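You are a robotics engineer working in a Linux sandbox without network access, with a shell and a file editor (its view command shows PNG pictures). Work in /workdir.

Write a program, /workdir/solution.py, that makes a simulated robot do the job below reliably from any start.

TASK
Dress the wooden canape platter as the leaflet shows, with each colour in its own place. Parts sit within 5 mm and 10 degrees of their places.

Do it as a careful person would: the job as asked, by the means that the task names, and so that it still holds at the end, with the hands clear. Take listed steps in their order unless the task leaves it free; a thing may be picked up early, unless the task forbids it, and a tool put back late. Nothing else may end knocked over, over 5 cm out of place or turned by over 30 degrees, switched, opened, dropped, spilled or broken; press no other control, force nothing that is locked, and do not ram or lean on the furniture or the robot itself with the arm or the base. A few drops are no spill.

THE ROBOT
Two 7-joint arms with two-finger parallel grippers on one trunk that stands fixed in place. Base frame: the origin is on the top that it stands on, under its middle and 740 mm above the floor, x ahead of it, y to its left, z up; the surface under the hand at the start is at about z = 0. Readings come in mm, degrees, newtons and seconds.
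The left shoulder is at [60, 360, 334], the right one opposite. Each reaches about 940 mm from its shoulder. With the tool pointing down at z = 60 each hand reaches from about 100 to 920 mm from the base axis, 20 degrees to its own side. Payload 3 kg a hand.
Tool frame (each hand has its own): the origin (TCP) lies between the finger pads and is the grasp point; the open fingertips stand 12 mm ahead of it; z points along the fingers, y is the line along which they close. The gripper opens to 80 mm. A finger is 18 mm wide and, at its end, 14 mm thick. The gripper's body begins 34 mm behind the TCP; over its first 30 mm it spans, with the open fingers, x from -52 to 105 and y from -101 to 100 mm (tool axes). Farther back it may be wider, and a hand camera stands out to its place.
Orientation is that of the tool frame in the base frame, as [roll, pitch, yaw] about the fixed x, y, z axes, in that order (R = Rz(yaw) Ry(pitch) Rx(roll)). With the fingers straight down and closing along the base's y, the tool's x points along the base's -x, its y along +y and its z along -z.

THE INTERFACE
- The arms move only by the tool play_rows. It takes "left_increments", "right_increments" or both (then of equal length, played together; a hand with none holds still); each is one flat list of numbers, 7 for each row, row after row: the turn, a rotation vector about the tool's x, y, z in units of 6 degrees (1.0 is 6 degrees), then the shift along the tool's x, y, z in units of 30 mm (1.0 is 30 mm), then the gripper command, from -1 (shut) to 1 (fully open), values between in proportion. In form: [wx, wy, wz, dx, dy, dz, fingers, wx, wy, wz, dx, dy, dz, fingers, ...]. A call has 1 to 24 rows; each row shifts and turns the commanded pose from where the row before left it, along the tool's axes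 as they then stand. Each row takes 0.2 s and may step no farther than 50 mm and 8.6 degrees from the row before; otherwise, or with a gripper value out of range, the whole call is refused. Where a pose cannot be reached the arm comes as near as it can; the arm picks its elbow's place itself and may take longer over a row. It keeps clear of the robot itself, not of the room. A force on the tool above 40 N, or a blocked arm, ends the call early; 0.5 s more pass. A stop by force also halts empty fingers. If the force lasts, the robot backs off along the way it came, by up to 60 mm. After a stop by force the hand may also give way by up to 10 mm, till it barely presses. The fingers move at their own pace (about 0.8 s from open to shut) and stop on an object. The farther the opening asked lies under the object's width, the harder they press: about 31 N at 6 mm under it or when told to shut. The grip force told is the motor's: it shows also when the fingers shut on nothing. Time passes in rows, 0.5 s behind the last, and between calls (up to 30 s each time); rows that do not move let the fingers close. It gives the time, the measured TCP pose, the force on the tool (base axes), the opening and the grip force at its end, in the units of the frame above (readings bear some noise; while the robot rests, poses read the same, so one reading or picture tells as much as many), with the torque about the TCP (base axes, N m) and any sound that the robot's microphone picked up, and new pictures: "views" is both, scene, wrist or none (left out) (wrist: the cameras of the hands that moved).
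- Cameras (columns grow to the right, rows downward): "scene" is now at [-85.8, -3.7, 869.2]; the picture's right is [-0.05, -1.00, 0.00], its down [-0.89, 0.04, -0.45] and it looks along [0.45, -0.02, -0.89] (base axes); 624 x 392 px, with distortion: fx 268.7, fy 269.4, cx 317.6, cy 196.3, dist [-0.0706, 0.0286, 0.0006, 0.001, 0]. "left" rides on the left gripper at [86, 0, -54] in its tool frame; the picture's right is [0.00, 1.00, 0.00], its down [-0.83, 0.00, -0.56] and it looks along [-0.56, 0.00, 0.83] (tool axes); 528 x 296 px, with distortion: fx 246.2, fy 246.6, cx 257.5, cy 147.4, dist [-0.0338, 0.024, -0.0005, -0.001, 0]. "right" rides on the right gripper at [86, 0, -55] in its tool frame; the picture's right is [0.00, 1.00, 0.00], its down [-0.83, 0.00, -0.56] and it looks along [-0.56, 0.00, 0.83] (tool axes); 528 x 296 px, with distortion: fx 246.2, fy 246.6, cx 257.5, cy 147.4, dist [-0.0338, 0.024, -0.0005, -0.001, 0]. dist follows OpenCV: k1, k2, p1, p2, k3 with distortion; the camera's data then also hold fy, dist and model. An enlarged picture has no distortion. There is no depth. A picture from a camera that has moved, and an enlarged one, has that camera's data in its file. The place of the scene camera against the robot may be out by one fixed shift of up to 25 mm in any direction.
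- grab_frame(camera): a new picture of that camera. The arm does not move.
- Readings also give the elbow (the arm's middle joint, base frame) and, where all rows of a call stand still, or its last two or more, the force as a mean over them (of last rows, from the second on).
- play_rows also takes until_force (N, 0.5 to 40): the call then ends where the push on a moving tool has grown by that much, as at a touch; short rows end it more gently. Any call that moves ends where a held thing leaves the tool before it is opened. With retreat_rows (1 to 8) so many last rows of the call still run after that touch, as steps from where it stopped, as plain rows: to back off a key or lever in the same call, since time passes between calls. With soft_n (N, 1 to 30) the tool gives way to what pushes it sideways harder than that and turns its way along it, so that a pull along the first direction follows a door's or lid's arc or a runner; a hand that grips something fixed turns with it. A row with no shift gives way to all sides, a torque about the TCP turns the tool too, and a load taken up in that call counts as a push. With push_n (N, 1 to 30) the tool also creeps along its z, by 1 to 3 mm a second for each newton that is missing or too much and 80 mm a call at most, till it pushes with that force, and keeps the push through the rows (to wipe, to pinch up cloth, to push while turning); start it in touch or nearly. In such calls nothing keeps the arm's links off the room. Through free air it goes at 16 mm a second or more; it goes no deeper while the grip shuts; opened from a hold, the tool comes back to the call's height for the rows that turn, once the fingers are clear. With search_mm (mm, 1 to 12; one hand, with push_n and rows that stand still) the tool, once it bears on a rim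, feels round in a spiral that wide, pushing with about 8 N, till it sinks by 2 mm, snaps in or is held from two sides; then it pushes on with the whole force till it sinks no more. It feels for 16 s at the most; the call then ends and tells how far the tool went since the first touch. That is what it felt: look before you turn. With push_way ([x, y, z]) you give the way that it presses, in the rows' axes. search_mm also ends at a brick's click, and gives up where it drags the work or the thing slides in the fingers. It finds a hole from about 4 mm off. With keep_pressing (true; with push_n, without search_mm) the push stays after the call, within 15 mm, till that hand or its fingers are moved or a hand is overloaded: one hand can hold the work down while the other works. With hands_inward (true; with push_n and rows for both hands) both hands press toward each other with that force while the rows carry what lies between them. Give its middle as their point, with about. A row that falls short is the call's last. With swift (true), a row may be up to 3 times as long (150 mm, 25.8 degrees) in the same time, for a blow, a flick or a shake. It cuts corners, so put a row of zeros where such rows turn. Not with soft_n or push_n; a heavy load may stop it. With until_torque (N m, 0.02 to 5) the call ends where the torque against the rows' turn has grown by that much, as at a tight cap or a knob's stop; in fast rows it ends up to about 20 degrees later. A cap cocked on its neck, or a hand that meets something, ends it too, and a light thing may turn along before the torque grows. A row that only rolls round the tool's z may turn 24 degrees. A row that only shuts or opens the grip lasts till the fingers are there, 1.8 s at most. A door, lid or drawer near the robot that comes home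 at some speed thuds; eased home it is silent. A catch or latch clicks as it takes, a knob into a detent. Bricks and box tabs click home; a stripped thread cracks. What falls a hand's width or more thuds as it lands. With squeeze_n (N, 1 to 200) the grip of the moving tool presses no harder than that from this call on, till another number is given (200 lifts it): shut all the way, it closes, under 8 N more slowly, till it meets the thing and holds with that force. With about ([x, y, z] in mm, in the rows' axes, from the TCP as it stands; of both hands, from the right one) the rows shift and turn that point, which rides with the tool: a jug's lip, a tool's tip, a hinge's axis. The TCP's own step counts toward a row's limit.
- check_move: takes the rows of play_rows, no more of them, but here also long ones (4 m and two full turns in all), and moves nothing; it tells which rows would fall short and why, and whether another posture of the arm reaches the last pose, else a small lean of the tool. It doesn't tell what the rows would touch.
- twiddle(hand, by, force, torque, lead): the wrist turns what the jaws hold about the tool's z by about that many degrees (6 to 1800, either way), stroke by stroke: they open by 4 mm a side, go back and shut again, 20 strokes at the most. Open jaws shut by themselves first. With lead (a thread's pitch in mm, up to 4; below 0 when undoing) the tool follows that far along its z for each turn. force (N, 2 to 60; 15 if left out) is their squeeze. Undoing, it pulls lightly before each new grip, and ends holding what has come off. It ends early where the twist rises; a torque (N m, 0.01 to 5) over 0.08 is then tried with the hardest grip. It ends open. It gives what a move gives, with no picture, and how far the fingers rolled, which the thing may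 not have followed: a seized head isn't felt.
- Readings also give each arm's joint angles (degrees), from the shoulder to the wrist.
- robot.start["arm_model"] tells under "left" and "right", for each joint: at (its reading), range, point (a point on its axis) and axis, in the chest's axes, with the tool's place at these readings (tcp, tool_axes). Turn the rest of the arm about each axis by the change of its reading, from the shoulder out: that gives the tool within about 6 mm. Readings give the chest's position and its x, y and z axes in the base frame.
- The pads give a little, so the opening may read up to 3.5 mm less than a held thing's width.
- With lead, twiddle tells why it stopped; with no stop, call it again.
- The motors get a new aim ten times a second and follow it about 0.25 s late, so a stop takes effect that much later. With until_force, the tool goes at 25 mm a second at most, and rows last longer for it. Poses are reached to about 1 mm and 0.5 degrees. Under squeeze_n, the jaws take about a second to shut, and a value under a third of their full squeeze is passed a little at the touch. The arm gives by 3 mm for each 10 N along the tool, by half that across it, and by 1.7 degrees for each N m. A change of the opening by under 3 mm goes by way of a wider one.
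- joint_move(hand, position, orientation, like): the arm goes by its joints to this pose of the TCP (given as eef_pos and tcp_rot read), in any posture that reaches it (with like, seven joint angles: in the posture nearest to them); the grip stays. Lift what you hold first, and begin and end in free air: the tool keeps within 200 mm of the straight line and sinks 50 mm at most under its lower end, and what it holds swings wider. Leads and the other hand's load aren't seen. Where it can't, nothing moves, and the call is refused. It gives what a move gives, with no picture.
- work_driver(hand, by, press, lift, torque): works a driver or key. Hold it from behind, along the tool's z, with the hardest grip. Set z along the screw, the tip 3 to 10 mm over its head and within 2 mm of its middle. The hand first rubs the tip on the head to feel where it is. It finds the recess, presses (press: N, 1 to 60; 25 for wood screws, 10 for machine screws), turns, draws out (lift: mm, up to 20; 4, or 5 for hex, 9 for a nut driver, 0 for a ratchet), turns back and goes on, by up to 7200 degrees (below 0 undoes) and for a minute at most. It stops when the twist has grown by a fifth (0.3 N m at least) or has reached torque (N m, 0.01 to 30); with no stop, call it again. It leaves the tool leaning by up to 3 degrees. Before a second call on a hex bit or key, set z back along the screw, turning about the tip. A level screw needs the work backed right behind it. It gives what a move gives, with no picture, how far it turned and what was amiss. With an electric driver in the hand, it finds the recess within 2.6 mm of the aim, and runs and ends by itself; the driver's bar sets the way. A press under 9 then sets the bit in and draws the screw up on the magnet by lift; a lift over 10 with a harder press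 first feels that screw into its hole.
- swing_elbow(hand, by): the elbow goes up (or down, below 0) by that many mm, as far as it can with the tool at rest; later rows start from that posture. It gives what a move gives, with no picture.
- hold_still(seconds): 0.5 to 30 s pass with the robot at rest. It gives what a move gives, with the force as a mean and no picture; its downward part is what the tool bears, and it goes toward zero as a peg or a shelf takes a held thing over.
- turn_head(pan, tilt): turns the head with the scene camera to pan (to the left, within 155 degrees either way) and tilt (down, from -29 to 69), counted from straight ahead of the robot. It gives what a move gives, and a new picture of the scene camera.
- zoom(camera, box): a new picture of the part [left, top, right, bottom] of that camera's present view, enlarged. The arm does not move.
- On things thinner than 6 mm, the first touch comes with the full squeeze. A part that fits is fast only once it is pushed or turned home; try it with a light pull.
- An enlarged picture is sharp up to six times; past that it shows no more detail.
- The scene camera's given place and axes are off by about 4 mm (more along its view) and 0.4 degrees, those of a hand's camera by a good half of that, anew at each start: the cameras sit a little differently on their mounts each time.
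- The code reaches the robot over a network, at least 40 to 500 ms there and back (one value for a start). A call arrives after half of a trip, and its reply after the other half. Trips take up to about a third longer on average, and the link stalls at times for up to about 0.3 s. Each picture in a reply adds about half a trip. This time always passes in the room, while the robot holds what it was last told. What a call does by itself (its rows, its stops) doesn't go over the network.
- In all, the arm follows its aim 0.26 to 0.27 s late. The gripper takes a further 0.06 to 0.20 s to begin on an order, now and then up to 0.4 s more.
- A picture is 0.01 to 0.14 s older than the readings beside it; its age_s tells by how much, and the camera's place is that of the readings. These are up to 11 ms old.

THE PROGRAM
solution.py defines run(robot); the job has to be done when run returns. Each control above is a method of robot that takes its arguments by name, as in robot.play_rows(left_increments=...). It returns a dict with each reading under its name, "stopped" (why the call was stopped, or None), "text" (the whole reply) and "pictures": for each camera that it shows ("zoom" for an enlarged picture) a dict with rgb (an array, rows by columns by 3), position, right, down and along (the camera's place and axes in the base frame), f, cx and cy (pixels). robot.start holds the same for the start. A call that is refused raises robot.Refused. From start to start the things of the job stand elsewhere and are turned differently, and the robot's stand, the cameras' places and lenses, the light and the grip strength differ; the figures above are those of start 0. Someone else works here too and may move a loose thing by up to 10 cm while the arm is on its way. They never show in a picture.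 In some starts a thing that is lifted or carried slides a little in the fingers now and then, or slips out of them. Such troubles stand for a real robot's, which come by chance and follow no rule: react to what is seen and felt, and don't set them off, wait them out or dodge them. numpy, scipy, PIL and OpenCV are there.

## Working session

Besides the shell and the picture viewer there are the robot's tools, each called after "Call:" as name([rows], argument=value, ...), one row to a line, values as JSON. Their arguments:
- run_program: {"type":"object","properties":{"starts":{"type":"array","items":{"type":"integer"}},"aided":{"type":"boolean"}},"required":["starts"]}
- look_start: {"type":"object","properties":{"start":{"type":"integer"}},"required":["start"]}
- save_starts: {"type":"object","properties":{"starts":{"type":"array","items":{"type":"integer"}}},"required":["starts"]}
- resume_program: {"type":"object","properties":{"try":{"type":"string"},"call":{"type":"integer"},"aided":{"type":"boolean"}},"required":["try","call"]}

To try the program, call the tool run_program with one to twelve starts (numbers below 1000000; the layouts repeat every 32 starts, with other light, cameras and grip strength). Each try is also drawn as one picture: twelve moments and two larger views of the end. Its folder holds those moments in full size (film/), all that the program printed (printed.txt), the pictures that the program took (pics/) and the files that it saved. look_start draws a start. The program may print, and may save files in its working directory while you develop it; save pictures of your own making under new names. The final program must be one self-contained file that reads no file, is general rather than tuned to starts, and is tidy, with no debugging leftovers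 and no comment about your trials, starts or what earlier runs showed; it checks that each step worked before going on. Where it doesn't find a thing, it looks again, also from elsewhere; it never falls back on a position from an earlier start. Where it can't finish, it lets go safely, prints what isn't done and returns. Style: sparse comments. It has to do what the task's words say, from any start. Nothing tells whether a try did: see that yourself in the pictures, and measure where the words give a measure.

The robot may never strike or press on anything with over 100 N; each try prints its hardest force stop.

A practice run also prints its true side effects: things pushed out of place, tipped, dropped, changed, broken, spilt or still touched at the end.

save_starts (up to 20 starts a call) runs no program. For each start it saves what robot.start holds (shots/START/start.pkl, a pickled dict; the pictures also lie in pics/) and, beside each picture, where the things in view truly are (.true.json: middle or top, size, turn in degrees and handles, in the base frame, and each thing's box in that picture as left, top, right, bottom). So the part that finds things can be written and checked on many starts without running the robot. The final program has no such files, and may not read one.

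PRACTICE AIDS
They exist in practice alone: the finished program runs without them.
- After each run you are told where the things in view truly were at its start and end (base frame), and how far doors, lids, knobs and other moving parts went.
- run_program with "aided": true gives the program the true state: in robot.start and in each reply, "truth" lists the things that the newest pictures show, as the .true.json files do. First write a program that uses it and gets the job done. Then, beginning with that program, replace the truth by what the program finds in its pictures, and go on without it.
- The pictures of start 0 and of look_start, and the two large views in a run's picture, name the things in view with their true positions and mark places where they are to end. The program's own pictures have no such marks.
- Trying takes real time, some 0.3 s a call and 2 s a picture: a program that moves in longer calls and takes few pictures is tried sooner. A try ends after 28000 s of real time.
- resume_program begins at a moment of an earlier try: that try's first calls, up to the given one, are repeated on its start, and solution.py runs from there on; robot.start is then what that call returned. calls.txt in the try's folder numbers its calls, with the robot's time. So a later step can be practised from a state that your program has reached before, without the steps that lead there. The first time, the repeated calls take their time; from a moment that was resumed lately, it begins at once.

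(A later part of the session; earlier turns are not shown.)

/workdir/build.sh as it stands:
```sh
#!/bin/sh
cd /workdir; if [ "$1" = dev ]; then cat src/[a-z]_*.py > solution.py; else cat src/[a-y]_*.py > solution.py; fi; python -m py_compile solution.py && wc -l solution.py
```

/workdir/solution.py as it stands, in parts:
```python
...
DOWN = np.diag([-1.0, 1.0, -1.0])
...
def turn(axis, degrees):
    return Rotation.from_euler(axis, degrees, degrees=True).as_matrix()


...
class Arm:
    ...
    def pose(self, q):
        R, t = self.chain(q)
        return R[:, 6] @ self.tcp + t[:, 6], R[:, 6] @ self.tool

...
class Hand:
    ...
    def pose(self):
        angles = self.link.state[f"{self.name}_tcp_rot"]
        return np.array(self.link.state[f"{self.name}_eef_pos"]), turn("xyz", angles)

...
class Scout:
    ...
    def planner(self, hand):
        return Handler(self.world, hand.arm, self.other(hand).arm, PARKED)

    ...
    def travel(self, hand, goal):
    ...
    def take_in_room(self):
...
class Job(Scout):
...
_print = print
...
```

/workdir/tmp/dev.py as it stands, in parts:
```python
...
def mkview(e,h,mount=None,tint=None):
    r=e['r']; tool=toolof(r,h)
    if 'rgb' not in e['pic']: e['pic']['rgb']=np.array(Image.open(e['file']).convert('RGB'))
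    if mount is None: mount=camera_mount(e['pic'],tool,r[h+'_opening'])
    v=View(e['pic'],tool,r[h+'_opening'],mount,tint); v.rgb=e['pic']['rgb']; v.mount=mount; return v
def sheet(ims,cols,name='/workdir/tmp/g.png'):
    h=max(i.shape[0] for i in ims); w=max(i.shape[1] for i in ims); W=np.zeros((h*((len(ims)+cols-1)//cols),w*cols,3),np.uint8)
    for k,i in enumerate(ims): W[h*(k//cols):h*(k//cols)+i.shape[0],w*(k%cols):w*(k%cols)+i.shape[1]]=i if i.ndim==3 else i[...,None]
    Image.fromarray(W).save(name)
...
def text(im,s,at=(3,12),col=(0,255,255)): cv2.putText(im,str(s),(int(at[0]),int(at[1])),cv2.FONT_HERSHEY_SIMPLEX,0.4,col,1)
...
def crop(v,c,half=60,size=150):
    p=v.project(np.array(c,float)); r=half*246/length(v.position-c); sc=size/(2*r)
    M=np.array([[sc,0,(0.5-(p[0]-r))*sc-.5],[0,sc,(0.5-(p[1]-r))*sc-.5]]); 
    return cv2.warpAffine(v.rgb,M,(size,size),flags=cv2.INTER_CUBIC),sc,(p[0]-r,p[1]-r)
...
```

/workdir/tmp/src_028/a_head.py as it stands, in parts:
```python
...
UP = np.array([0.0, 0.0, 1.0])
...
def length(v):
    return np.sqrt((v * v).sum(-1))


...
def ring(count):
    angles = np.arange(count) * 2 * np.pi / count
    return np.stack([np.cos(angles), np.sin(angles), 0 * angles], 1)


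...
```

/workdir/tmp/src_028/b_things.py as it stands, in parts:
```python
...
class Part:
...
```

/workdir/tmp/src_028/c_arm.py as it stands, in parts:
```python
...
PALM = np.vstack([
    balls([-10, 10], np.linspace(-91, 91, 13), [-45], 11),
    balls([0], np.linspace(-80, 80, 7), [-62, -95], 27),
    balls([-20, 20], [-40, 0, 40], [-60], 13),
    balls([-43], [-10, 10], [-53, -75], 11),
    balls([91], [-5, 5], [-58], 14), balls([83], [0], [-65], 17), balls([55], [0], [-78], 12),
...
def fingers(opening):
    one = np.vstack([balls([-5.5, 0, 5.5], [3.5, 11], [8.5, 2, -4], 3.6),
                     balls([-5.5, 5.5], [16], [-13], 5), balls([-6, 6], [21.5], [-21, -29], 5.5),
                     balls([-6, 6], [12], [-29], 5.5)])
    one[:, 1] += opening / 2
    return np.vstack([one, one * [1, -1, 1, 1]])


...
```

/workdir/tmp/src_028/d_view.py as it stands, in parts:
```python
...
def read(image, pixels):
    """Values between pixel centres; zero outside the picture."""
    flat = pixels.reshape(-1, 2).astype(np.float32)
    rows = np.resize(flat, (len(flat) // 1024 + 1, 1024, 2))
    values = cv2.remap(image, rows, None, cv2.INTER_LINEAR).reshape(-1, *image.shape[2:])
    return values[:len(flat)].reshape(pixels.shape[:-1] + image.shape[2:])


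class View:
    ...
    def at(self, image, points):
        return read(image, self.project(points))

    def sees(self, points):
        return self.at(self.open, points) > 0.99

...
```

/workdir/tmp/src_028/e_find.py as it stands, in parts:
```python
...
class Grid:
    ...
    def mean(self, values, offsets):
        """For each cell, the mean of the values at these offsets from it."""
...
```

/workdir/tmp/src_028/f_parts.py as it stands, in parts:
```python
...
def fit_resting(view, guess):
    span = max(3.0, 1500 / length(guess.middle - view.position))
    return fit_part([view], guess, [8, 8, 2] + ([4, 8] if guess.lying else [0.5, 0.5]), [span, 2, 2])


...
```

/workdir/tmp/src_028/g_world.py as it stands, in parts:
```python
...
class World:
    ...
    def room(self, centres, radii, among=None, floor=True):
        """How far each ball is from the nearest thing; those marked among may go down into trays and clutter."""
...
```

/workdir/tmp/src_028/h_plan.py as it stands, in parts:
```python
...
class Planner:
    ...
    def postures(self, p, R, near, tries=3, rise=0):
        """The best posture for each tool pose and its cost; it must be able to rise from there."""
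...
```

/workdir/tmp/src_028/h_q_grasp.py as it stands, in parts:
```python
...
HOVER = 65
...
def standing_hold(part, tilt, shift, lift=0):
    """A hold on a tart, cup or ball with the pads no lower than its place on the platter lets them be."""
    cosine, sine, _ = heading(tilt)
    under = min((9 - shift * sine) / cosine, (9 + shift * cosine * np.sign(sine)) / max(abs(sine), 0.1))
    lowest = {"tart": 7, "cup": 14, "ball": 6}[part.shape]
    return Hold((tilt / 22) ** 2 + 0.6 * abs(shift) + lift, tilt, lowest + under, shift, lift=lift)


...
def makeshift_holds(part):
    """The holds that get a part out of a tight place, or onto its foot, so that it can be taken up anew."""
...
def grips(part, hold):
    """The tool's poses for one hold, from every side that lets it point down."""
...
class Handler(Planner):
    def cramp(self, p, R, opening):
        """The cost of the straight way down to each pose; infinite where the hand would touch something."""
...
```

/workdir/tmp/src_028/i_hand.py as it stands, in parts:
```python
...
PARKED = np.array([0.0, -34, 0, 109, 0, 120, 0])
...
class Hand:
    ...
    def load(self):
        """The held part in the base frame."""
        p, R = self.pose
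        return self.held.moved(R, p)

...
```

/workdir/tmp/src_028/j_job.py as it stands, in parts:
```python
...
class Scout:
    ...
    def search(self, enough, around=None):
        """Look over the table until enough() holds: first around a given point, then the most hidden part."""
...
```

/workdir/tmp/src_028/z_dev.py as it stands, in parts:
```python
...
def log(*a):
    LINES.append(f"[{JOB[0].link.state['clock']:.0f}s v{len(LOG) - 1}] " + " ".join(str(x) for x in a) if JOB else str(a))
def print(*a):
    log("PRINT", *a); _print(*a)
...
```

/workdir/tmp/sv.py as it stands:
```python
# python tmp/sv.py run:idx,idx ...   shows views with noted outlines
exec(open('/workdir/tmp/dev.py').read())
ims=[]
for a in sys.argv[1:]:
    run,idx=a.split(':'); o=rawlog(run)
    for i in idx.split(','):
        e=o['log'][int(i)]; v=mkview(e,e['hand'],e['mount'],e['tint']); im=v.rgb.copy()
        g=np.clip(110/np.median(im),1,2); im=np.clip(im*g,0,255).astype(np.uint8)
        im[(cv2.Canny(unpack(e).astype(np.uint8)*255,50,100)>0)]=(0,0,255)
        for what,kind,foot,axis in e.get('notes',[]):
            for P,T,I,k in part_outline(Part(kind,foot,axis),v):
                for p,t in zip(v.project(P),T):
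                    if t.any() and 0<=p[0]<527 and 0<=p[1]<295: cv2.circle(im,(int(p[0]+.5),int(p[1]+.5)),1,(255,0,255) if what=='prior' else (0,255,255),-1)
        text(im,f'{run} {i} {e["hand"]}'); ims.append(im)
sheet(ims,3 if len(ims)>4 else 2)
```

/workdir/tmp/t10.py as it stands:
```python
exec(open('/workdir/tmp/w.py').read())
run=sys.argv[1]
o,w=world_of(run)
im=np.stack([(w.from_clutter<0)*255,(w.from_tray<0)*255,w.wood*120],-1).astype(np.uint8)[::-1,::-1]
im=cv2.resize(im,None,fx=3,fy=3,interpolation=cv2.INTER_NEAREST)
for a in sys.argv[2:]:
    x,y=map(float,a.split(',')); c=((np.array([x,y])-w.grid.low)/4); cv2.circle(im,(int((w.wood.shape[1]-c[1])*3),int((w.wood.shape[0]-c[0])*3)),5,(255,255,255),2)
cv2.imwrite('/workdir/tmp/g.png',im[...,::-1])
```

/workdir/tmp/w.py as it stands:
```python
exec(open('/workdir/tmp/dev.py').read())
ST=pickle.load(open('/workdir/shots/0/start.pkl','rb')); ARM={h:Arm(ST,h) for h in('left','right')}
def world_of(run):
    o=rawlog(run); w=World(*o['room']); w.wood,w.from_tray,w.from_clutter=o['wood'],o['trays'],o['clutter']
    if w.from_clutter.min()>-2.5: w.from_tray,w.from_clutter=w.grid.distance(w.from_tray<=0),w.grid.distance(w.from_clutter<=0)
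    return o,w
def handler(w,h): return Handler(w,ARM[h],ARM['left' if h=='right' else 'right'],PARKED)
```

```bash
cd /workdir; cat tmp/dev.py | head -60; cat > tmp/t11.py <<'E'
exec(open('/workdir/tmp/w.py').read())
run='028_start149'; o,w=world_of(run)
P=np.array([367,-286,15.])
ims=[]
for i,e in enumerate(o['log'][:130]):
    v=mkview(run,o,i) if False else None
E
```

```text
import glob, pickle, sys, time, json
exec(compile(''.join(open(_f).read() for _f in sorted(glob.glob('/workdir/src/[a-y]_*.py'))),'/workdir/solution.py','exec'))
from PIL import Image
np.set_printoptions(precision=2,suppress=True,linewidth=200)
def toolof(r,h): return (np.array(r[h+'_eef_pos']),Rotation.from_euler('xyz',r[h+'_tcp_rot'],degrees=True).as_matrix())
def mkview(e,h,mount=None,tint=None):
    r=e['r']; tool=toolof(r,h)
    if 'rgb' not in e['pic']: e['pic']['rgb']=np.array(Image.open(e['file']).convert('RGB'))
    if mount is None: mount=camera_mount(e['pic'],tool,r[h+'_opening'])
    v=View(e['pic'],tool,r[h+'_opening'],mount,tint); v.rgb=e['pic']['rgb']; v.mount=mount; return v
def sheet(ims,cols,name='/workdir/tmp/g.png'):
    h=max(i.shape[0] for i in ims); w=max(i.shape[1] for i in ims); W=np.zeros((h*((len(ims)+cols-1)//cols),w*cols,3),np.uint8)
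    for k,i in enumerate(ims): W[h*(k//cols):h*(k//cols)+i.shape[0],w*(k%cols):w*(k%cols)+i.shape[1]]=i if i.ndim==3 else i[...,None]
    Image.fromarray(W).save(name)
def dots(im,v,pieces,sc=1,col=(0,255,255),off=(0,0)):
    for P,T,I,k in pieces:
        for p,t in zip(v.project(P),T):
            if t.any() and abs(p).max()<5000: cv2.circle(im,(int((p[0]+.5-off[0])*sc),int((p[1]+.5-off[1])*sc)),1,col,-1)
def text(im,s,at=(3,12),col=(0,255,255)): cv2.putText(im,str(s),(int(at[0]),int(at[1])),cv2.FONT_HERSHEY_SIMPLEX,0.4,col,1)
KIND={'tart shell':'tart','beetroot cup':'beetroot','cucumber cup':'cucumber','mozzarella pearl':'mozzarella','cherry tomato':'tomato','salmon cone':'salmon','avocado cone':'avocado'}
def rawlog(run):
    o=pickle.load(open(f'/workdir/runs/{run}/out.pkl','rb'))
    fs=sorted([f for f in glob.glob(f'/workdir/runs/{run}/pics/*.png') if 'zoom' not in f],key=lambda f:int(f.split('/')[-1].split('_')[0]))
    for e,f in zip(o['log'][::-1],fs[::-1]): e['file']=f
    return o
def load(run,only=None):
    o=rawlog(run); V=[]
    for e in (o['log'] if only is None else [o['log'][i] for i in only if i<len(o['log'])]):
        v=mkview(e,e['hand'],e['mount'],e['tint']); v.open=unpack(e); v.truth=e['truth'] or []; v.e=e; V.append(v)
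    w=World(*o['room'])
    return o,V,w
def alltruth(V):
    T={}
    for v in V:
        for t in v.truth: T[t['name'],tuple(t['centre'])]=t
    return list(T.values())
def crop(v,c,half=60,size=150):
    p=v.project(np.array(c,float)); r=half*246/length(v.position-c); sc=size/(2*r)
    M=np.array([[sc,0,(0.5-(p[0]-r))*sc-.5],[0,sc,(0.5-(p[1]-r))*sc-.5]]); 
    return cv2.warpAffine(v.rgb,M,(size,size),flags=cv2.INTER_CUBIC),sc,(p[0]-r,p[1]-r)
def truepart(t):
    k=KIND[t['name']]; c=np.array(t['centre'],float); ax=UP.copy()
    if SHAPE[k]=='cone' and t['tilt']>20: ax=np.sin(np.radians(t['tilt']))*heading(t['yaw'])+np.cos(np.radians(t['tilt']))*UP
    p=Part(k,c,ax); p.foot=c-ax*p.profile[-1,0]/2; return p
def hullmask(v,p,lo=-1,hi=100,shrink=0):
    pr=p.profile; hs=np.unique(np.clip(np.r_[pr[:,0],lo,hi],max(lo,pr[0,0]),min(hi,pr[-1,0]))); rs=np.interp(hs,*pr.T)
    P=np.vstack([ring(24)*r+h*UP for h,r in zip(hs,rs)])@swing(UP,p.axis).T+p.foot
    m=np.zeros(v.open.shape,np.uint8)
    if ((P-v.position)@v.axes[:,2]).min()>30: cv2.fillConvexPoly(m,cv2.convexHull((v.project(P)*8).round().astype(np.int32)),1,shift=3)
    if shrink>0: m=cv2.erode(m,np.ones((2*shrink+1,)*2,np.uint8))
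    if shrink<0: m=cv2.dilate(m,np.ones((-2*shrink+1,)*2,np.uint8))
    return (m>0)&(v.open>0)
def note(*a): pass
def unpack(e): return (e['open'] if e['open'].ndim==2 else np.unpackbits(e['open']).reshape(296,528)).astype(np.float32)
```

```bash
cd /workdir; cat > tmp/t11.py <<'E'
exec(open('/workdir/tmp/w.py').read())
run='028_start149'; o,V,w=load(run,range(0,125))
P=np.array([367,-286,15.])
ims=[]
for i,v in enumerate(V):
    if v.sees(P[None])[0] and length(v.position-P)<620:
        im,sc,off=crop(v,P,50,160)
        g=fit_resting(v,Part('mozzarella',P-10.5*UP))
        c=v.at(v.colour,P[None])[0]; r=v.at(v.colour,P+ring(12)*20).mean(0)
        text(im,f"{i} {length(v.position-P):.0f} s{g.score:.2f}",col=(255,0,0)); text(im,f"{c.round()}",(0,140),(255,0,0)); text(im,f"{r.round()}",(0,155),(255,0,0))
        ims.append(im)
print(len(ims)); sheet(ims[:32],8)
E
python tmp/t11.py; grep -n "v9[0-9]\]\|v10[0-9]\]" runs/028_start149/log.txt | cut -c1-150 | head
```

```text
45
105:[931s v95] leaflet 1 [585.8 748.3  -0. ] [-0.1  0.  -0. ] 0.0
106:[931s v95] PRINT the mozzarella has gone from its place
107:[1074s v109] leaflet 1 [585.8 748.3  -0. ] [-0.1  0.  -0. ] 0.0
108:[1074s v109] PRINT the mozzarella has gone from its place
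```

View /workdir/tmp/g.png

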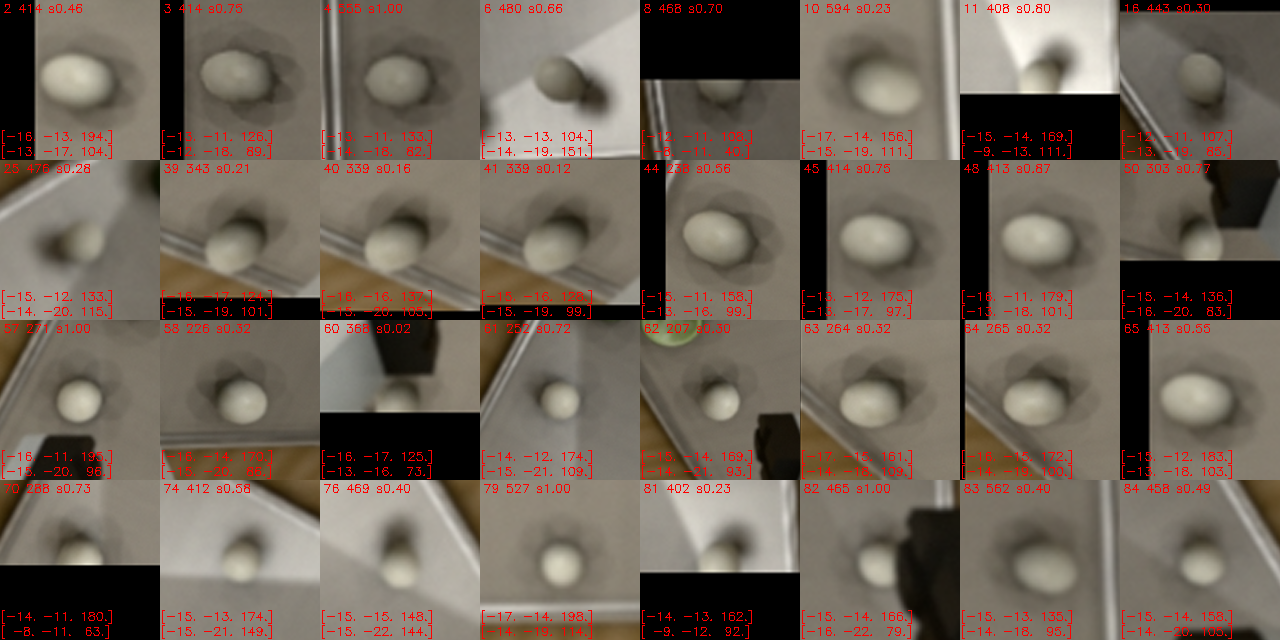

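```bash
cd /workdir; cat > tmp/t12.py <<'E'
import glob,json,pickle,re
for s in range(36):
    T={}
    for f in glob.glob(f'/workdir/shots/{s}/**/*.true.json',recursive=True):
        j=json.load(open(f)); j=j if isinstance(j,list) else j.get('things',j)
        for t in j: T[t['name'],tuple(t.get('centre',t.get('top',[0,0,0])))]=1
    m=[k[1] for k in T if 'mozz' in k[0]]
    if any(c[2]>12.5 for c in m) or len(m)<2: print(s,m)
for f in sorted(glob.glob('/workdir/runs/*/out.pkl')):
    try: o=pickle.load(open(f,'rb'))
    except Exception as e: continue
    if not isinstance(o,dict) or 'log' not in o: continue
    S={tuple(t['centre']) for e in o['log'] for t in (e.get('truth') or []) if 'mozz' in t['name'] and 13<t['centre'][2]<17}
    if S: print(f.split('/')[-2],list(S)[:3])
E
python tmp/t12.py
```

```text
6 [(630.0, -599.0, 11.0)]
20 [(513.0, -110.0, 11.0)]
21 [(270.0, -41.0, 11.0), (367.0, -286.0, 15.0)]
22 [(688.0, -459.0, 11.0)]
012_start2 [(359.0, 243.0, 15.0)]
028_start149 [(367.0, -286.0, 15.0)]
```

```bash
cd /workdir; python tmp/an.py 028_start152 78 200 all | grep -v "^v[0-9]* \(hover\|PRINT\|platter\)" | cut -c1-150 | head -90
```

```text
v78 placed avocado left [217.1 -39.7 67] tilt 0.0 yaw 51.9 s 0.94 err [0.1 -0.7 -0] T 0 yaw 151.0 | off [0.3 -1.7 -0]
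v79 plan salmon left [488 175.9 11.5] ((56.6), False, ([3, 26, -96]), 26)
v80 lowered [-0.1 -1.1 18] True
v80 lowered [0.6 0.2 18.2] True
v81 plan salmon left [488.1 174.1 11.9] ((99.6), False, ([-23, 11, -97]), 39)
v82 lowered [1 0.1 22.9] True
v82 lowered [0.6 -0.2 22.9] True
v83 plan salmon left [488.1 174.3 11.8] ((93.8), False, ([3, 9, -100]), 39)
v84 lowered [0.6 0.4 21.7] True
v84 lowered [-0.1 -0.4 21.9] True
v85 plan salmon left [488.2 174.6 11.7] ((98.3), False, ([28, 7, -96]), 39)
v86 lowered [-0.9 0.7 23.1] True
v86 lowered [-0.5 1 23.2] True
v87 plan salmon left [488.2 174.3 11.6] ((101.7), False, ([-47, 25, -84]), 39)
v88 lowered [1.1 -0.1 14.6] True
v88 lowered [-0.1 0.4 15.2] True
v89 plan salmon right [487.9 175.5 11.9] ((103.3), False, ([28, 6, -96]), 31)
v90 lowered [0.6 1.1 24.2] True
v90 lowered [0.1 0.2 23.8] True
v91 plan salmon right [487.8 176.3 11.9] ((105.2), False, ([-14, -2, -99]), 59)
v92 lowered [0.6 -0.7 23.9] True
v92 lowered [0.4 -0.5 24.4] True
v93 plan salmon right [487.6 175.2 12] ((102.4), False, ([6, 14, -99]), 59)
v94 lowered [0.1 -0 22.5] True
v94 lowered [-0.5 -0.1 24.1] True
v95 plan salmon right [487.4 175.5 12] ((108.0), False, ([-42, 47, -78]), 41)
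v96 lowered [-1.4 -0.6 12.7] True
v96 lowered [0.6 -0.6 13] True
v97 plan salmon right [487.5 175.5 12.2] ((108.6), False, ([49, 20, -84]), 39)
v98 lowered [0 -0.3 15.2] True
v98 lowered [0.6 0.8 15.3] True
v99 plan salmon right [487.8 176 12.3] ((72.8), False, ([-42, 15, -89]), 31)
v100 lowered [0.5 2.2 15.5] True
v100 lowered [-0.1 0.8 16.4] True
v101 plan salmon right [487.5 175.3 11.9] ((77.0), False, ([4, 19, -98]), 31)
v102 lowered [-0.4 0.2 20.2] True
v102 lowered [1.2 -0.5 20.2] True
v103 plan salmon right [487.7 176.2 12.2] ((80.2), False, ([-20, 26, -95]), 31)
v104 lowered [0.1 -0.4 15.9] True
v104 lowered [0.2 0.5 16.5] True
v105 plan salmon right [487.7 175.7 12] ((71.5), False, ([25, 1, -97]), 49)
v106 lowered [0.9 -0.6 17.4] True
v106 lowered [0.5 0.2 17.8] True
v107 plan salmon right [490.2 175.7 12] ((104.7), False, ([7, 13, -99]), 59)
v108 lowered [-0.2 1.2 22.9] True
v108 lowered [-0.1 0.4 23.9] True
v109 plan salmon right [488.1 175.5 12.1] ((96.8), False, ([-13, -3, -99]), 59)
v110 lowered [0.7 -0.2 18.1] True
v110 lowered [0.1 -0.2 -0.3] False
v110 shut 15.2
v110 STOP play_rows (right hand): the held thing left the tool; the commanded pose is now the m
v110 left 0.0
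v111 placed mozzarella right [376.2 -5.8 46.9] tilt 0.0 s 1.00 err [0.2 -0.8 -0.1] T 0 | off [1.2 -1.2 0]
v111 placed tomato right [305.1 11.3 46.8] tilt 0.0 s 1.00 err [0.1 -0.7 -0.2] T 1 | off [-0.2 -2 -0]
v111 placed mozzarella right [235.8 31.1 46.9] tilt 0.0 s 1.00 err [-1.2 -0.9 -0.1] T 0 | off [0.2 -0.1 0]
v111 placed tomato right [166.6 48.1 46.8] tilt 0.0 s 1.00 err [-0.4 -0.9 -0.2] T 0 | off [0.8 -0.9 -0]
v111 placed salmon right [356.2 -76 67] tilt 0.0 yaw -174.6 s 0.85 | off [-0.5 0.2 -0]
v111 placed avocado right [287.9 -58.8 67] tilt 0.0 yaw -122.7 s 0.56 err [0.9 -1.8 -0] T 0 yaw 143.0 | off [1 -0.4 -0]
v111 placed avocado right [217 -40.1 67] tilt 0.0 yaw -162.6 s 0.75 err [0 -1.1 -0] T 0 yaw 151.0 | off [-0.2 0.4 -0]
v111 placed salmon right [147.4 -22.6 67] tilt 0.0 yaw 0.0 s 0.00 | off [0 0 0]
v113 plan salmon right [492.8 183.1 11.2] ((82.8), False, ([4, -12, -99]), 50)
v114 lowered [-0.7 -0.4 0.5] True
v114 shut 12.9
v114 STOP play_rows (right hand): the held thing left the tool; the commanded pose is now the m
v114 left 0.2
v115 placed mozzarella right [376.5 -6.2 46.9] tilt 0.0 s 1.00 err [0.5 -1.2 -0.1] T 0 | off [1.5 -1.6 0]
v115 placed tomato right [305.4 11.4 46.8] tilt 0.0 s 1.00 err [0.4 -0.6 -0.2] T 1 | off [0.1 -1.9 -0]
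v115 placed mozzarella right [236.4 30.7 46.9] tilt 0.0 s 1.00 err [-0.6 -1.3 -0.1] T 0 | off [0.8 -0.5 0]
v115 placed tomato right [167.2 48.3 46.8] tilt 0.0 s 1.00 err [0.2 -0.7 -0.2] T 0 | off [1.4 -0.8 -0]
v115 placed salmon right [356.3 -75.7 67] tilt 0.0 yaw -177.0 s 0.85 | off [-0.4 0.5 -0]
v115 placed avocado right [287.4 -57.8 67] tilt 0.0 yaw -94.3 s 0.75 err [0.4 -0.8 -0] T 0 yaw 143.0 | off [0.4 0.6 -0]
v115 placed avocado right [217.2 -40 67] tilt 0.0 yaw -106.8 s 0.69 err [0.2 -1 -0] T 0 yaw 151.0 | off [0.1 0.5 -0]
v115 placed salmon right [147.4 -22.6 67] tilt 0.0 yaw 0.0 s 0.00 | off [0 0 0]
v117 plan salmon right [495.6 197.1 11.5] ((46.0), False, ([5, 5, -100]), 59)
v118 lowered [-0.7 0.2 0.2] False
v118 STOP play_rows (right hand): the held thing left the tool; the commanded pose is now the m
v118 shut 0.0
v118 real 5008 cpu 1405 MB 151
```

```bash
cd /workdir; python tmp/sv.py 028_start152:79,80,99,110,113,117; cp tmp/g.png tmp/g1.png; python tmp/an.py 028_start158 60 130 | grep -v "^v[0-9]* \(PRINT\)" | cut -c1-150 | head -40
```

```text
v60 plan salmon left [486.9 178.9 11.6] ((98.4), False, ([-22, 12, -97]), 39)
v61 lowered [1.2 -0.2 23.1] True
v61 lowered [0.2 -0.4 23.1] True
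v66 plan avocado right [499.2 85 12.5] ((21.1), False, ([5, -21, -98]), 38)
v67 STOP play_rows (right hand): the held thing left the tool; the commanded pose is now the m
v67 left 0.1
v68 placed avocado right [433.5 35.8 67] tilt 0.0 yaw 0.0 s 0.00 | off [0 0 0]
v68 placed avocado right [433.4 -36.2 67] tilt 0.0 yaw 0.0 s 0.00 | off [0 0 0]
v69 plan avocado left [651 291.5 12.1] ((21.7), False, ([12, -8, -99]), 80)
v70 aside [234.5 -3.6 15.9]
v75 plan avocado left [485.8 86.4 11.1] ((24.2), False, ([-12, -1, -99]), 59)
v78 plan avocado left [479.9 90 10.7] None
v79 plan avocado left [480 89.3 10.5] None
v80 plan salmon left [486.5 178.7 11.6] ((96.4), False, ([-14, -17, -98]), 59)
v81 lowered [-0.9 -0.4 28.9] True
v81 lowered [0.9 -1.1 28.8] True
v82 plan salmon left [485.7 179.1 11.7] ((93.6), False, ([11, -2, -99]), 59)
v83 lowered [0.2 0.5 28.9] True
v83 lowered [0.1 -0.5 28.8] True
v84 plan salmon left [486.9 178.9 11.6] ((100.5), False, ([-46, 13, -88]), 39)
v85 lowered [0.1 -0 22.8] True
v85 lowered [0.6 0.3 22.8] True
v86 plan avocado left [479.9 89.7 11] None
v87 plan avocado left [480 89.6 11] None
v88 plan avocado left [480 89.6 11] None
v89 plan salmon left [486.9 178.8 12] ((103.1), False, ([31, 25, -92]), 39)
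v90 lowered [-0.2 -1 15.8] True
v90 lowered [-0.4 0.7 16.5] True
v91 plan salmon left [487 178.6 12] ((110.0), False, ([-21, 12, -97]), 31)
v92 lowered [1.3 -0.1 24.3] True
v92 lowered [0.2 -0.3 24.6] True
v93 plan salmon left [486.8 178.7 11.8] ((116.7), False, ([5, 3, -100]), 49)
v94 lowered [0.9 -1 23.7] True
v94 lowered [0.2 -0.6 23.8] True
v95 plan avocado left [480 89.4 11.1] None
v96 plan avocado left [480 89.3 11.1] None
v97 plan avocado left [479.9 89.4 11] None
v98 plan salmon left [487 178.8 11.9] ((117.1), False, ([-41, 2, -91]), 49)
v99 lowered [0.4 0.7 19.6] True
v99 lowered [-0.1 0.1 20] True
```

View /workdir/tmp/g1.png

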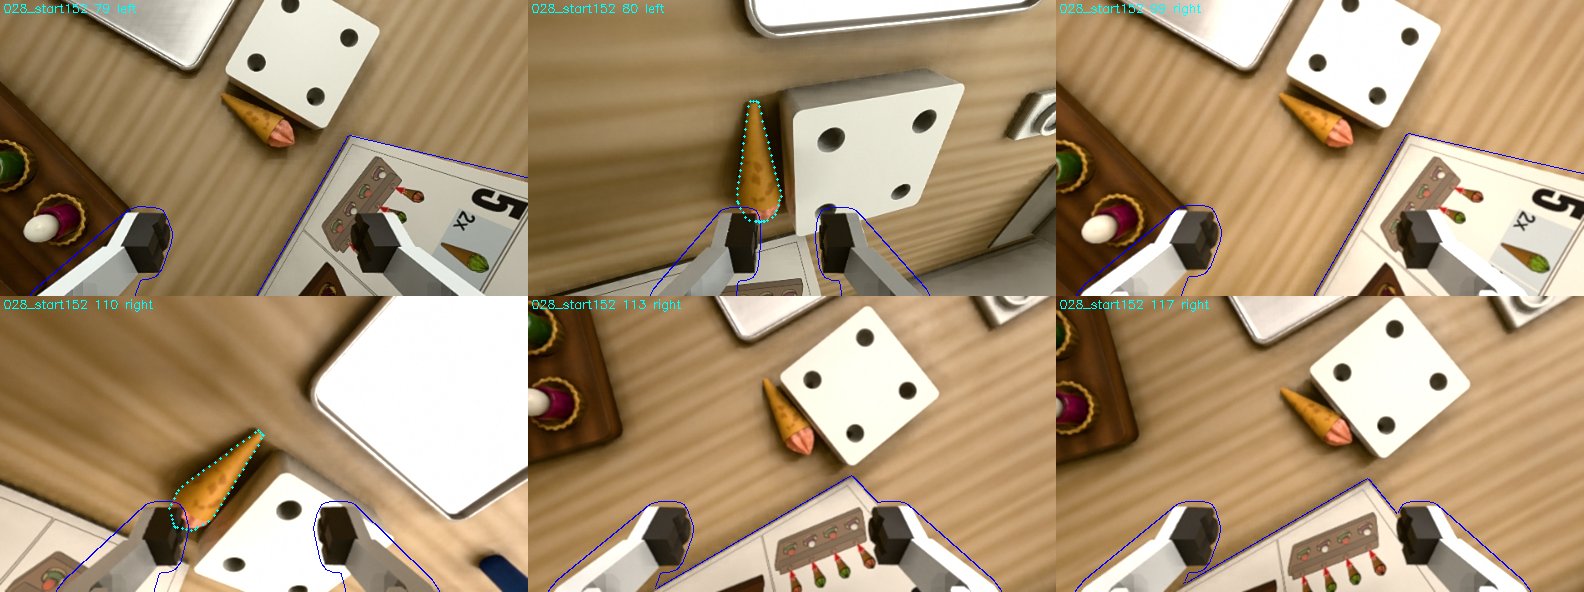

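```bash
cd /workdir; grep "tomato" runs/028_start159/log.txt | grep "stock\|plan" | head -6 | cut -c1-130; python tmp/sv.py 028_start159:58,59; cp tmp/g.png tmp/g1.png;  python tmp/sv.py 028_start158:60,66,67,75,78,80; cp tmp/g.png tmp/g2.png; cat > tmp/t13.py <<'E'
import glob,re
from collections import Counter
C={}
for f in sorted(glob.glob('/workdir/runs/02[3-8]*/log.txt')):
    L=open(f).read().split('\n')
    for i,l in enumerate(L):
        if re.search(r'plan (salmon|avocado)',l) and 'False' in l:
            op=re.search(r', (\d+)\)$',l)[1]; out=None; shut=None
            for m in L[i+1:i+9]:
                if ' plan ' in m: break
                if ' shut ' in m: shut=m.split()[-1]
                if 'slipped' in m: out='SLIP'; break
                if 'not caught' in m: out='MISS'; break
                if 'not get down' in m: out='blocked'; break
                if ' aside ' in m: out='ok'
            if out!='blocked': print(f.split('/')[-2][4:],'op',op,'shut',shut,out,end=' | ')
E
python tmp/t13.py
```

```text
[68s v7]   stock tomato [ 178.  -370.6   11.3] tilt 0.0 yaw 30.1 1.00 530
[68s v7]   stock tomato [ 480.  -252.2   11.1] tilt 0.0 yaw 13.7 1.00 434
[726s v52] plan tomato left [ 179.6 -370.8   10.8] None
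[758s v53] plan tomato left [ 481.2 -251.6   10.7] (np.float64(2.8), True, array([  -0.,   -0., -100.]), 47)
[920s v62] plan tomato left [ 179.1 -369.9   10.7] None
[952s v63] plan tomato left [ 178.8 -369.9   10.6] None
start76 op 58 shut 32.2 ok | start77 op 55 shut 28.6 ok | start78 op 52 shut 24.3 ok | start78 op 58 shut 31.6 SLIP | start78 op 52 shut 26.6 ok | start78 op 46 shut 28.5 ok | start79 op 46 shut 27.5 ok | start81 op 78 shut 32.8 ok | start81 op 58 shut 32.5 ok | start82 op 80 shut None None | start82 op 46 shut 29.0 ok | start84 op 72 shut None None | start84 op 72 shut 29.6 ok | start84 op 55 shut 28.7 ok | start84 op 64 shut 33.3 ok | start84 op 72 shut None None | start105 op 50 shut 0.0 MISS | start105 op 56 shut 16.5 ok | start106 op 65 shut 17.2 ok | start110 op 36 shut 0.2 MISS | start110 op 56 shut 31.6 SLIP | start110 op 46 shut 28.5 SLIP | start110 op 55 shut 29.2 ok | start110 op 59 shut 28.3 MISS | start111 op 29 shut 13.9 ok | start111 op 65 shut 29.5 ok | start112 op 51 shut 18.5 ok | start112 op 51 shut 16.8 ok | start113 op 80 shut 32.9 SLIP | start113 op 65 shut 31.7 ok | start114 op 56 shut 17.4 ok | start114 op 55 shut 29.3 ok | start114 op 42 shut 17.2 ok | start119 op 80 shut 34.0 ok | start119 op 56 shut 31.7 ok | start97 op 67 shut 31.1 ok | start97 op 50 shut 31.5 ok | start98 op 23 shut 12.8 ok | start98 op 55 shut 29.0 ok | start99 op 59 shut 14.0 SLIP | start99 op 46 shut 29.6 ok | start99 op 47 shut 16.2 ok | start128 op 57 shut 22.3 ok | start128 op 42 shut 18.3 ok | start132 op 29 shut 13.8 ok | start152 op 59 shut 15.2 SLIP | start152 op 50 shut 12.9 SLIP | start152 op 59 shut 0.0 MISS | start153 op 42 shut 18.1 ok | start154 op 72 shut 20.9 ok | start154 op 59 shut 10.5 ok | start155 op 46 shut 29.0 ok | start156 op 29 shut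 12.1 ok | start158 op 38 shut 10.4 SLIP | start158 op 80 shut 30.6 ok | start158 op 59 shut 0.9 MISS | start158 op 49 shut None None | 
```

View /workdir/tmp/g1.png

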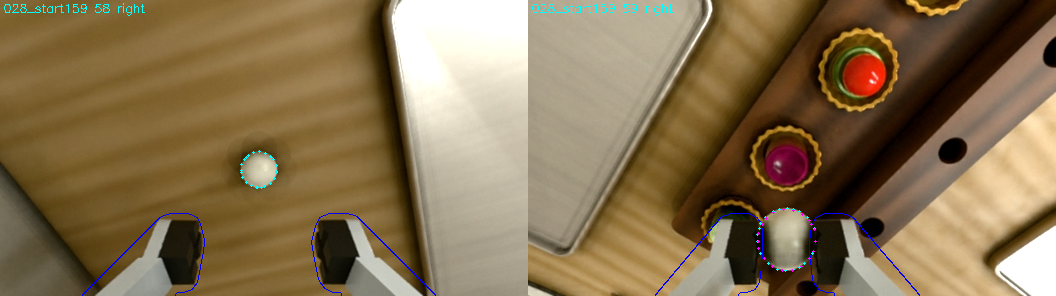

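View /workdir/tmp/g2.png

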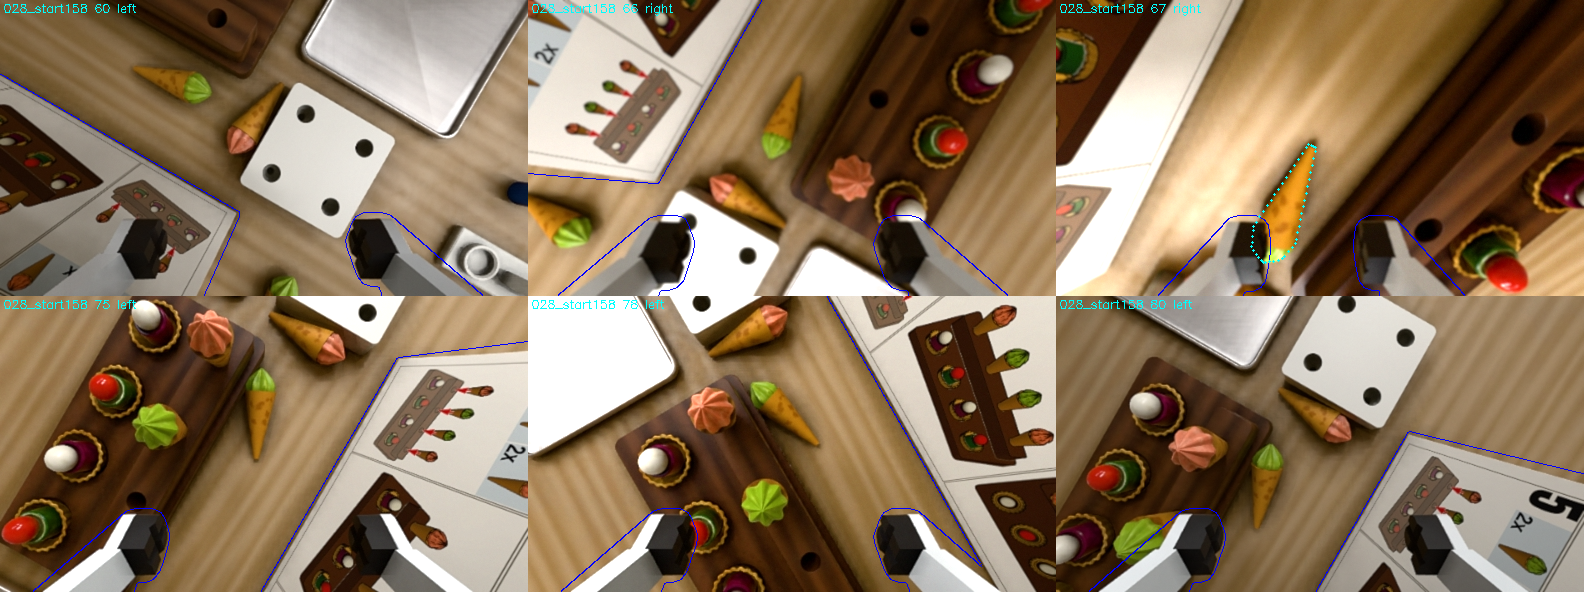

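```bash
cd /workdir; cat tmp/t7.py | head -30; cat > tmp/t14.py <<'E'
exec(open('/workdir/tmp/w.py').read())
o,w=world_of('028_start159')
for s in w.slots[:11]: s.filled=True
part=Part('tomato',np.array([179.5,-370.5,0.5])); w.loose=[part]
for h in ARM:
    H=handler(w,h)
    for hold in makeshift_holds(part):
        if hold.shift not in (0,4) or hold.lift: continue
        p,R=grips(part,hold)
        c=H.cramp(p,R,31); k=np.isfinite(c)
        if k.any():
            q,cost=H.postures(p[k],R[k],PARKED,tries=12,rise=HOVER)
            q0,cost0=H.postures(p[k],R[k],PARKED,tries=12,rise=0)
            print(h,hold.tilt,hold.shift,k.sum(),'bearing',np.degrees(np.arctan2(-R[k,1,2],-R[k,0,2])).round(),c[k].round(),cost0.round(),cost.round())
E
python tmp/t14.py
```

```text
exec(open('/workdir/tmp/w.py').read())
o,w=world_of('023_start71')
part=Part('tomato',np.array([177,-364,0.3])); w.loose=[part]
pl=handler(w,'right'); H=np.vstack([PALM+[0,0,0,1.5],fingers(32)]); arm=pl.arm
print(arm.low,arm.high)
for hold in [standing_hold(part,t,s,l) for t,s,l in [(42,7,0),(53,7,0),(53,4,3),(56,2,6)]]:
    print(hold)
    p,R=grips(part,hold)
    for a,b in zip(p,R):
        if b[0,2]<-0.35:
            c=H[:,:3]@b.T+a; r=w.room(c,H[:,3],np.arange(len(H))>=len(PALM)); k=r.argmin(); cr=pl.cramp(a[None],b[None],32)[0]
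            q,cost=pl.postures(a[None],b[None],PARKED,30,HOVER); q0,c0=pl.postures(a[None],b[None],PARKED,30)
            print('  ',b[:,2],round(r[k],1),H[k],c[k].round(),'cramp',round(cr,1),'post',cost,c0,q0.round()[0])
```

```bash
cd /workdir; cat > tmp/t14.py <<'E'
exec(open('/workdir/tmp/w.py').read())
o,w=world_of('028_start159')
for s in w.slots[:11]: s.filled=True
part=Part('tomato',np.array([179.5,-370.5,0.5])); w.loose=[part]
pl=handler(w,'right'); H=np.vstack([PALM+[0,0,0,1.5],fingers(32)])
for hold in [standing_hold(part,t,s,l) for t,s,l in [(28,4,0),(42,4,0),(53,4,3),(-31,0,0)]]:
    p,R=grips(part,hold)
    for a,b in zip(p,R):
        if b[0,2]<-0.45 and abs(b[1,2])<0.2:
            c=H[:,:3]@b.T+a; r=w.room(c,H[:,3],np.arange(len(H))>=len(PALM)); k=r.argmin(); cr=pl.cramp(a[None],b[None],32)[0]
            q,cost=pl.postures(a[None],b[None],PARKED,30,HOVER)
            print(hold.tilt,b[:,2],round(r[k],1),H[k],c[k].round(),'cramp',round(cr,1),'post',cost)
E
python tmp/t14.py; python tmp/t10.py 028_start159 179.5,-370.5; cp tmp/g.png tmp/g1.png;  python tmp/sv.py 028_start159:52,62
```

```text
28 [-0.47  0.   -0.88] -42.5 [ 91.    5.  -58.   15.5] [ 132. -366.  112.] cramp inf post [inf]
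28 [-0.46 -0.08 -0.88] -41.5 [ 91.    5.  -58.   15.5] [ 132. -374.  112.] cramp inf post [inf]
28 [-0.46  0.08 -0.88] -42.5 [ 91.   -5.  -58.   15.5] [ 132. -367.  112.] cramp inf post [inf]
42 [-0.67  0.   -0.74] -17.7 [ 91.    5.  -58.   15.5] [ 157. -366.  122.] cramp inf post [inf]
42 [-0.66 -0.12 -0.74] -17.9 [ 91.    5.  -58.   15.5] [ 156. -370.  122.] cramp inf post [inf]
42 [-0.66  0.12 -0.74] -17.7 [ 91.   -5.  -58.   15.5] [ 156. -371.  122.] cramp inf post [inf]
53 [-0.8  0.  -0.6] -6.0 [-43.  -10.  -53.   12.5] [ 254. -380.   19.] cramp inf post [1.5]
53 [-0.79 -0.14 -0.6 ] -6.0 [-43.  -10.  -53.   12.5] [ 255. -367.   19.] cramp inf post [1.53]
53 [-0.79  0.14 -0.6 ] -6.0 [-43.   10.  -53.   12.5] [ 255. -374.   19.] cramp inf post [1.5]
-31 [-0.48  0.18 -0.86] -5.1 [ 91.   -5.  -58.   15.5] [ 284. -403.   22.] cramp inf post [inf]
-31 [-0.51  0.09 -0.86] -5.1 [ 91.   -5.  -58.   15.5] [ 288. -385.   22.] cramp inf post [inf]
-31 [-0.52  0.   -0.86] -5.1 [ 91.   -5.  -58.   15.5] [ 289. -366.   22.] cramp inf post [inf]
-31 [-0.51 -0.09 -0.86] -5.1 [ 91.   -5.  -58.   15.5] [ 286. -347.   22.] cramp inf post [inf]
-31 [-0.48 -0.18 -0.86] -5.1 [ 91.   -5.  -58.   15.5] [ 281. -328.   22.] cramp inf post [inf]
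```

View /workdir/tmp/g.png

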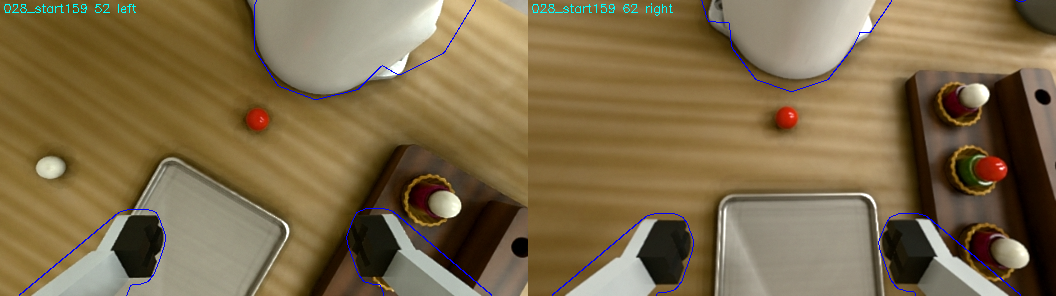

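```bash
cd /workdir; grep -h "placed tomato" runs/028_start128/log.txt | grep -o "true tilt [0-9]*" | sort | uniq -c; ./build.sh dev; cat >> solution.py <<'E'

def run(robot):
    job = Job(robot); job.take_in_room(); w = job.world
    hand = job.hands[1]
    for tilt in (20, 30, 36, 42, 48, -10, -20, -30):
        R = (turn("z", 0 if tilt > 0 else 180) @ turn("y", tilt) @ DOWN)
        p = np.array([270., -360, 110])
        q, c = job.planner(hand).postures(p[None], R[None], hand.joints, tries=20)
        job.travel(hand, q[0])
        for z in (16 if tilt > 0 else 24,):
            steps = [np.array([-40., 0, z - 110])] + [np.array([-4., 0, 0])] * 23
            rows = [float(v) for s in steps for v in (0, 0, 0, *(s @ hand.pose[1] / 30), -0.2)]
            r = robot.check_move(right_increments=rows)
            _print(tilt, R[:, 2].round(2), r["text"][:230].replace("\n", " "))
    job.travel(hand, PARKED)
E
```

```text
      7 true tilt 0
1849 solution.py
```

Call:
run_program(starts=[159], aided=true)

```text
start 159: the program ran to its end; ended at 42 s after 26 calls; force stops 0; side effects: none; picture: runs/029_start159/film.png
truly, at the start (base frame, mm): canape platter middle [272.0, -158.0, 24.0], turned 0.0 degrees; tart shell middle [597.0, 264.0, 8.0], turned 177.0 degrees; beetroot cup middle [299.0, -28.0, 11.0], turned -148.0 degrees; mozzarella pearl middle [327.0, -526.0, 11.0], turned 131.0 degrees; salmon cone middle [413.0, -11.0, 11.0], turned 49.0 degrees; tart shell middle [531.0, -50.0, 8.0], turned 42.0 degrees; cucumber cup middle [380.0, -301.0, 15.0], turned -109.0 degrees; avocado cone middle [319.0, 206.0, 16.0], turned 128.0 degrees; tart shell middle [229.0, 281.0, 8.0], turned -29.0 degrees; beetroot cup middle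 [481.0, -195.0, 11.0], turned -86.0 degrees; mozzarella pearl middle [206.0, -320.0, 11.0], turned 135.0 degrees; avocado cone middle [675.0, 176.0, 11.0], turned 29.0 degrees; tart shell middle [256.0, 148.0, 12.0], turned 134.0 degrees; cucumber cup middle [551.0, -352.0, 11.0], turned 3.0 degrees; cherry tomato middle [480.0, -252.0, 11.0], turned -5.0 degrees; salmon cone middle [557.0, -185.0, 11.0], turned -180.0 degrees
truly, at the end (base frame, mm): canape platter middle [272.0, -158.0, 24.0], turned 0.0 degrees; tart shell middle [597.0, 264.0, 8.0], turned 177.0 degrees; beetroot cup middle [299.0, -28.0, 11.0], turned -148.0 degrees; mozzarella pearl middle [327.0, -526.0, 11.0], turned 131.0 degrees; salmon cone middle [413.0, -11.0, 11.0], turned 49.0 degrees; tart shell middle [531.0, -50.0, 8.0], turned 42.0 degrees; cucumber cup middle [380.0, -301.0, 15.0], turned -109.0 degrees; cherry tomato middle [180.0, -370.0, 11.0], turned 96.0 degrees; avocado cone middle [319.0, 206.0, 16.0], turned 128.0 degrees; tart shell middle [229.0, 281.0, 8.0], turned -29.0 degrees; beetroot cup middle [481.0, -195.0, 11.0], turned -86.0 degrees; mozzarella pearl middle [206.0, -320.0, 11.0], turned 135.0 degrees; avocado cone middle [675.0, 176.0, 11.0], turned 29.0 degrees; tart shell middle [256.0, 148.0, 12.0], turned 134.0 degrees; cucumber cup middle [551.0, -352.0, 11.0], turned 3.0 degrees; cherry tomato middle [480.0, -252.0, 11.0], turned -5.0 degrees
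20 [-0.3  0.  -0.9] right hand would fall short: row 1, 2, 3, 4, 5, 6, 7, 8, 9, 10, 11, 12, 13, 14, 15, 16, 17, 18, 19, 20, 21, 22, 23, 24 (row 1: the arm would meet the robot's body; short by 62.0 mm and 0.0 degrees; no clear posture reaches the las
30 [-0.5  0.  -0.9] right hand would fall short: row 4, 5, 6, 7, 8, 9, 10, 11, 12, 13, 14, 15, 16, 17, 18, 19, 20, 21, 22, 23, 24 (row 4: the arm would meet the robot's body; short by 4.0 mm and 0.0 degrees; no clear posture reaches the last pose fro
36 [-0.6  0.  -0.8] right hand would fall short: row 7, 8, 9, 10, 11, 12, 13, 14, 15, 16, 17, 18, 19, 20, 21, 22, 23, 24 (row 7: the arm would meet the robot's body; short by 4.0 mm and 0.0 degrees; no clear posture reaches the last pose from here)
42 [-0.7  0.  -0.7] right hand would fall short: row 10, 11, 12, 13, 14, 15, 16, 17, 18, 19, 20, 21, 22, 23, 24 (row 10: the arm would meet the robot's body; short by 6.0 mm and 0.0 degrees; no clear posture reaches the last pose from here)
48 [-0.7  0.  -0.7] right hand would fall short: row 12, 13, 14, 15, 16, 17, 18, 19, 20, 21, 22, 23, 24 (row 12: the arm would meet the robot's body; short by 4.0 mm and 0.0 degrees; no clear posture reaches the last pose from here; it does with the 
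-10 [-0.2  0.  -1. ] right hand would fall short: row 1, 2, 3, 4, 5, 6, 7, 8, 9, 10, 11, 12, 13, 14, 15, 16, 17, 18, 19, 20, 21, 22, 23, 24 (row 1: the arm would meet the robot's body; short by 55.0 mm and 0.0 degrees; no clear posture reaches the las
-20 [-0.3  0.  -0.9] right hand would fall short: row 1, 2, 3, 4, 5, 6, 7, 8, 9, 10, 11, 12, 13, 14, 15, 16, 17, 18, 19, 20, 21, 22, 23, 24 (row 1: the arm would meet the robot's body; short by 58.0 mm and 0.0 degrees; no clear posture reaches the las
-30 [-0.5  0.  -0.9] right hand would fall short: row 7, 8, 9, 10, 11, 12, 13, 14, 15, 16, 17, 18, 19, 20, 21, 22, 23, 24 (row 7: joint 4, 7 at its end (1 is at the shoulder); short by 5.0 mm and 0.0 degrees; no clear posture reaches the last pose fro
```

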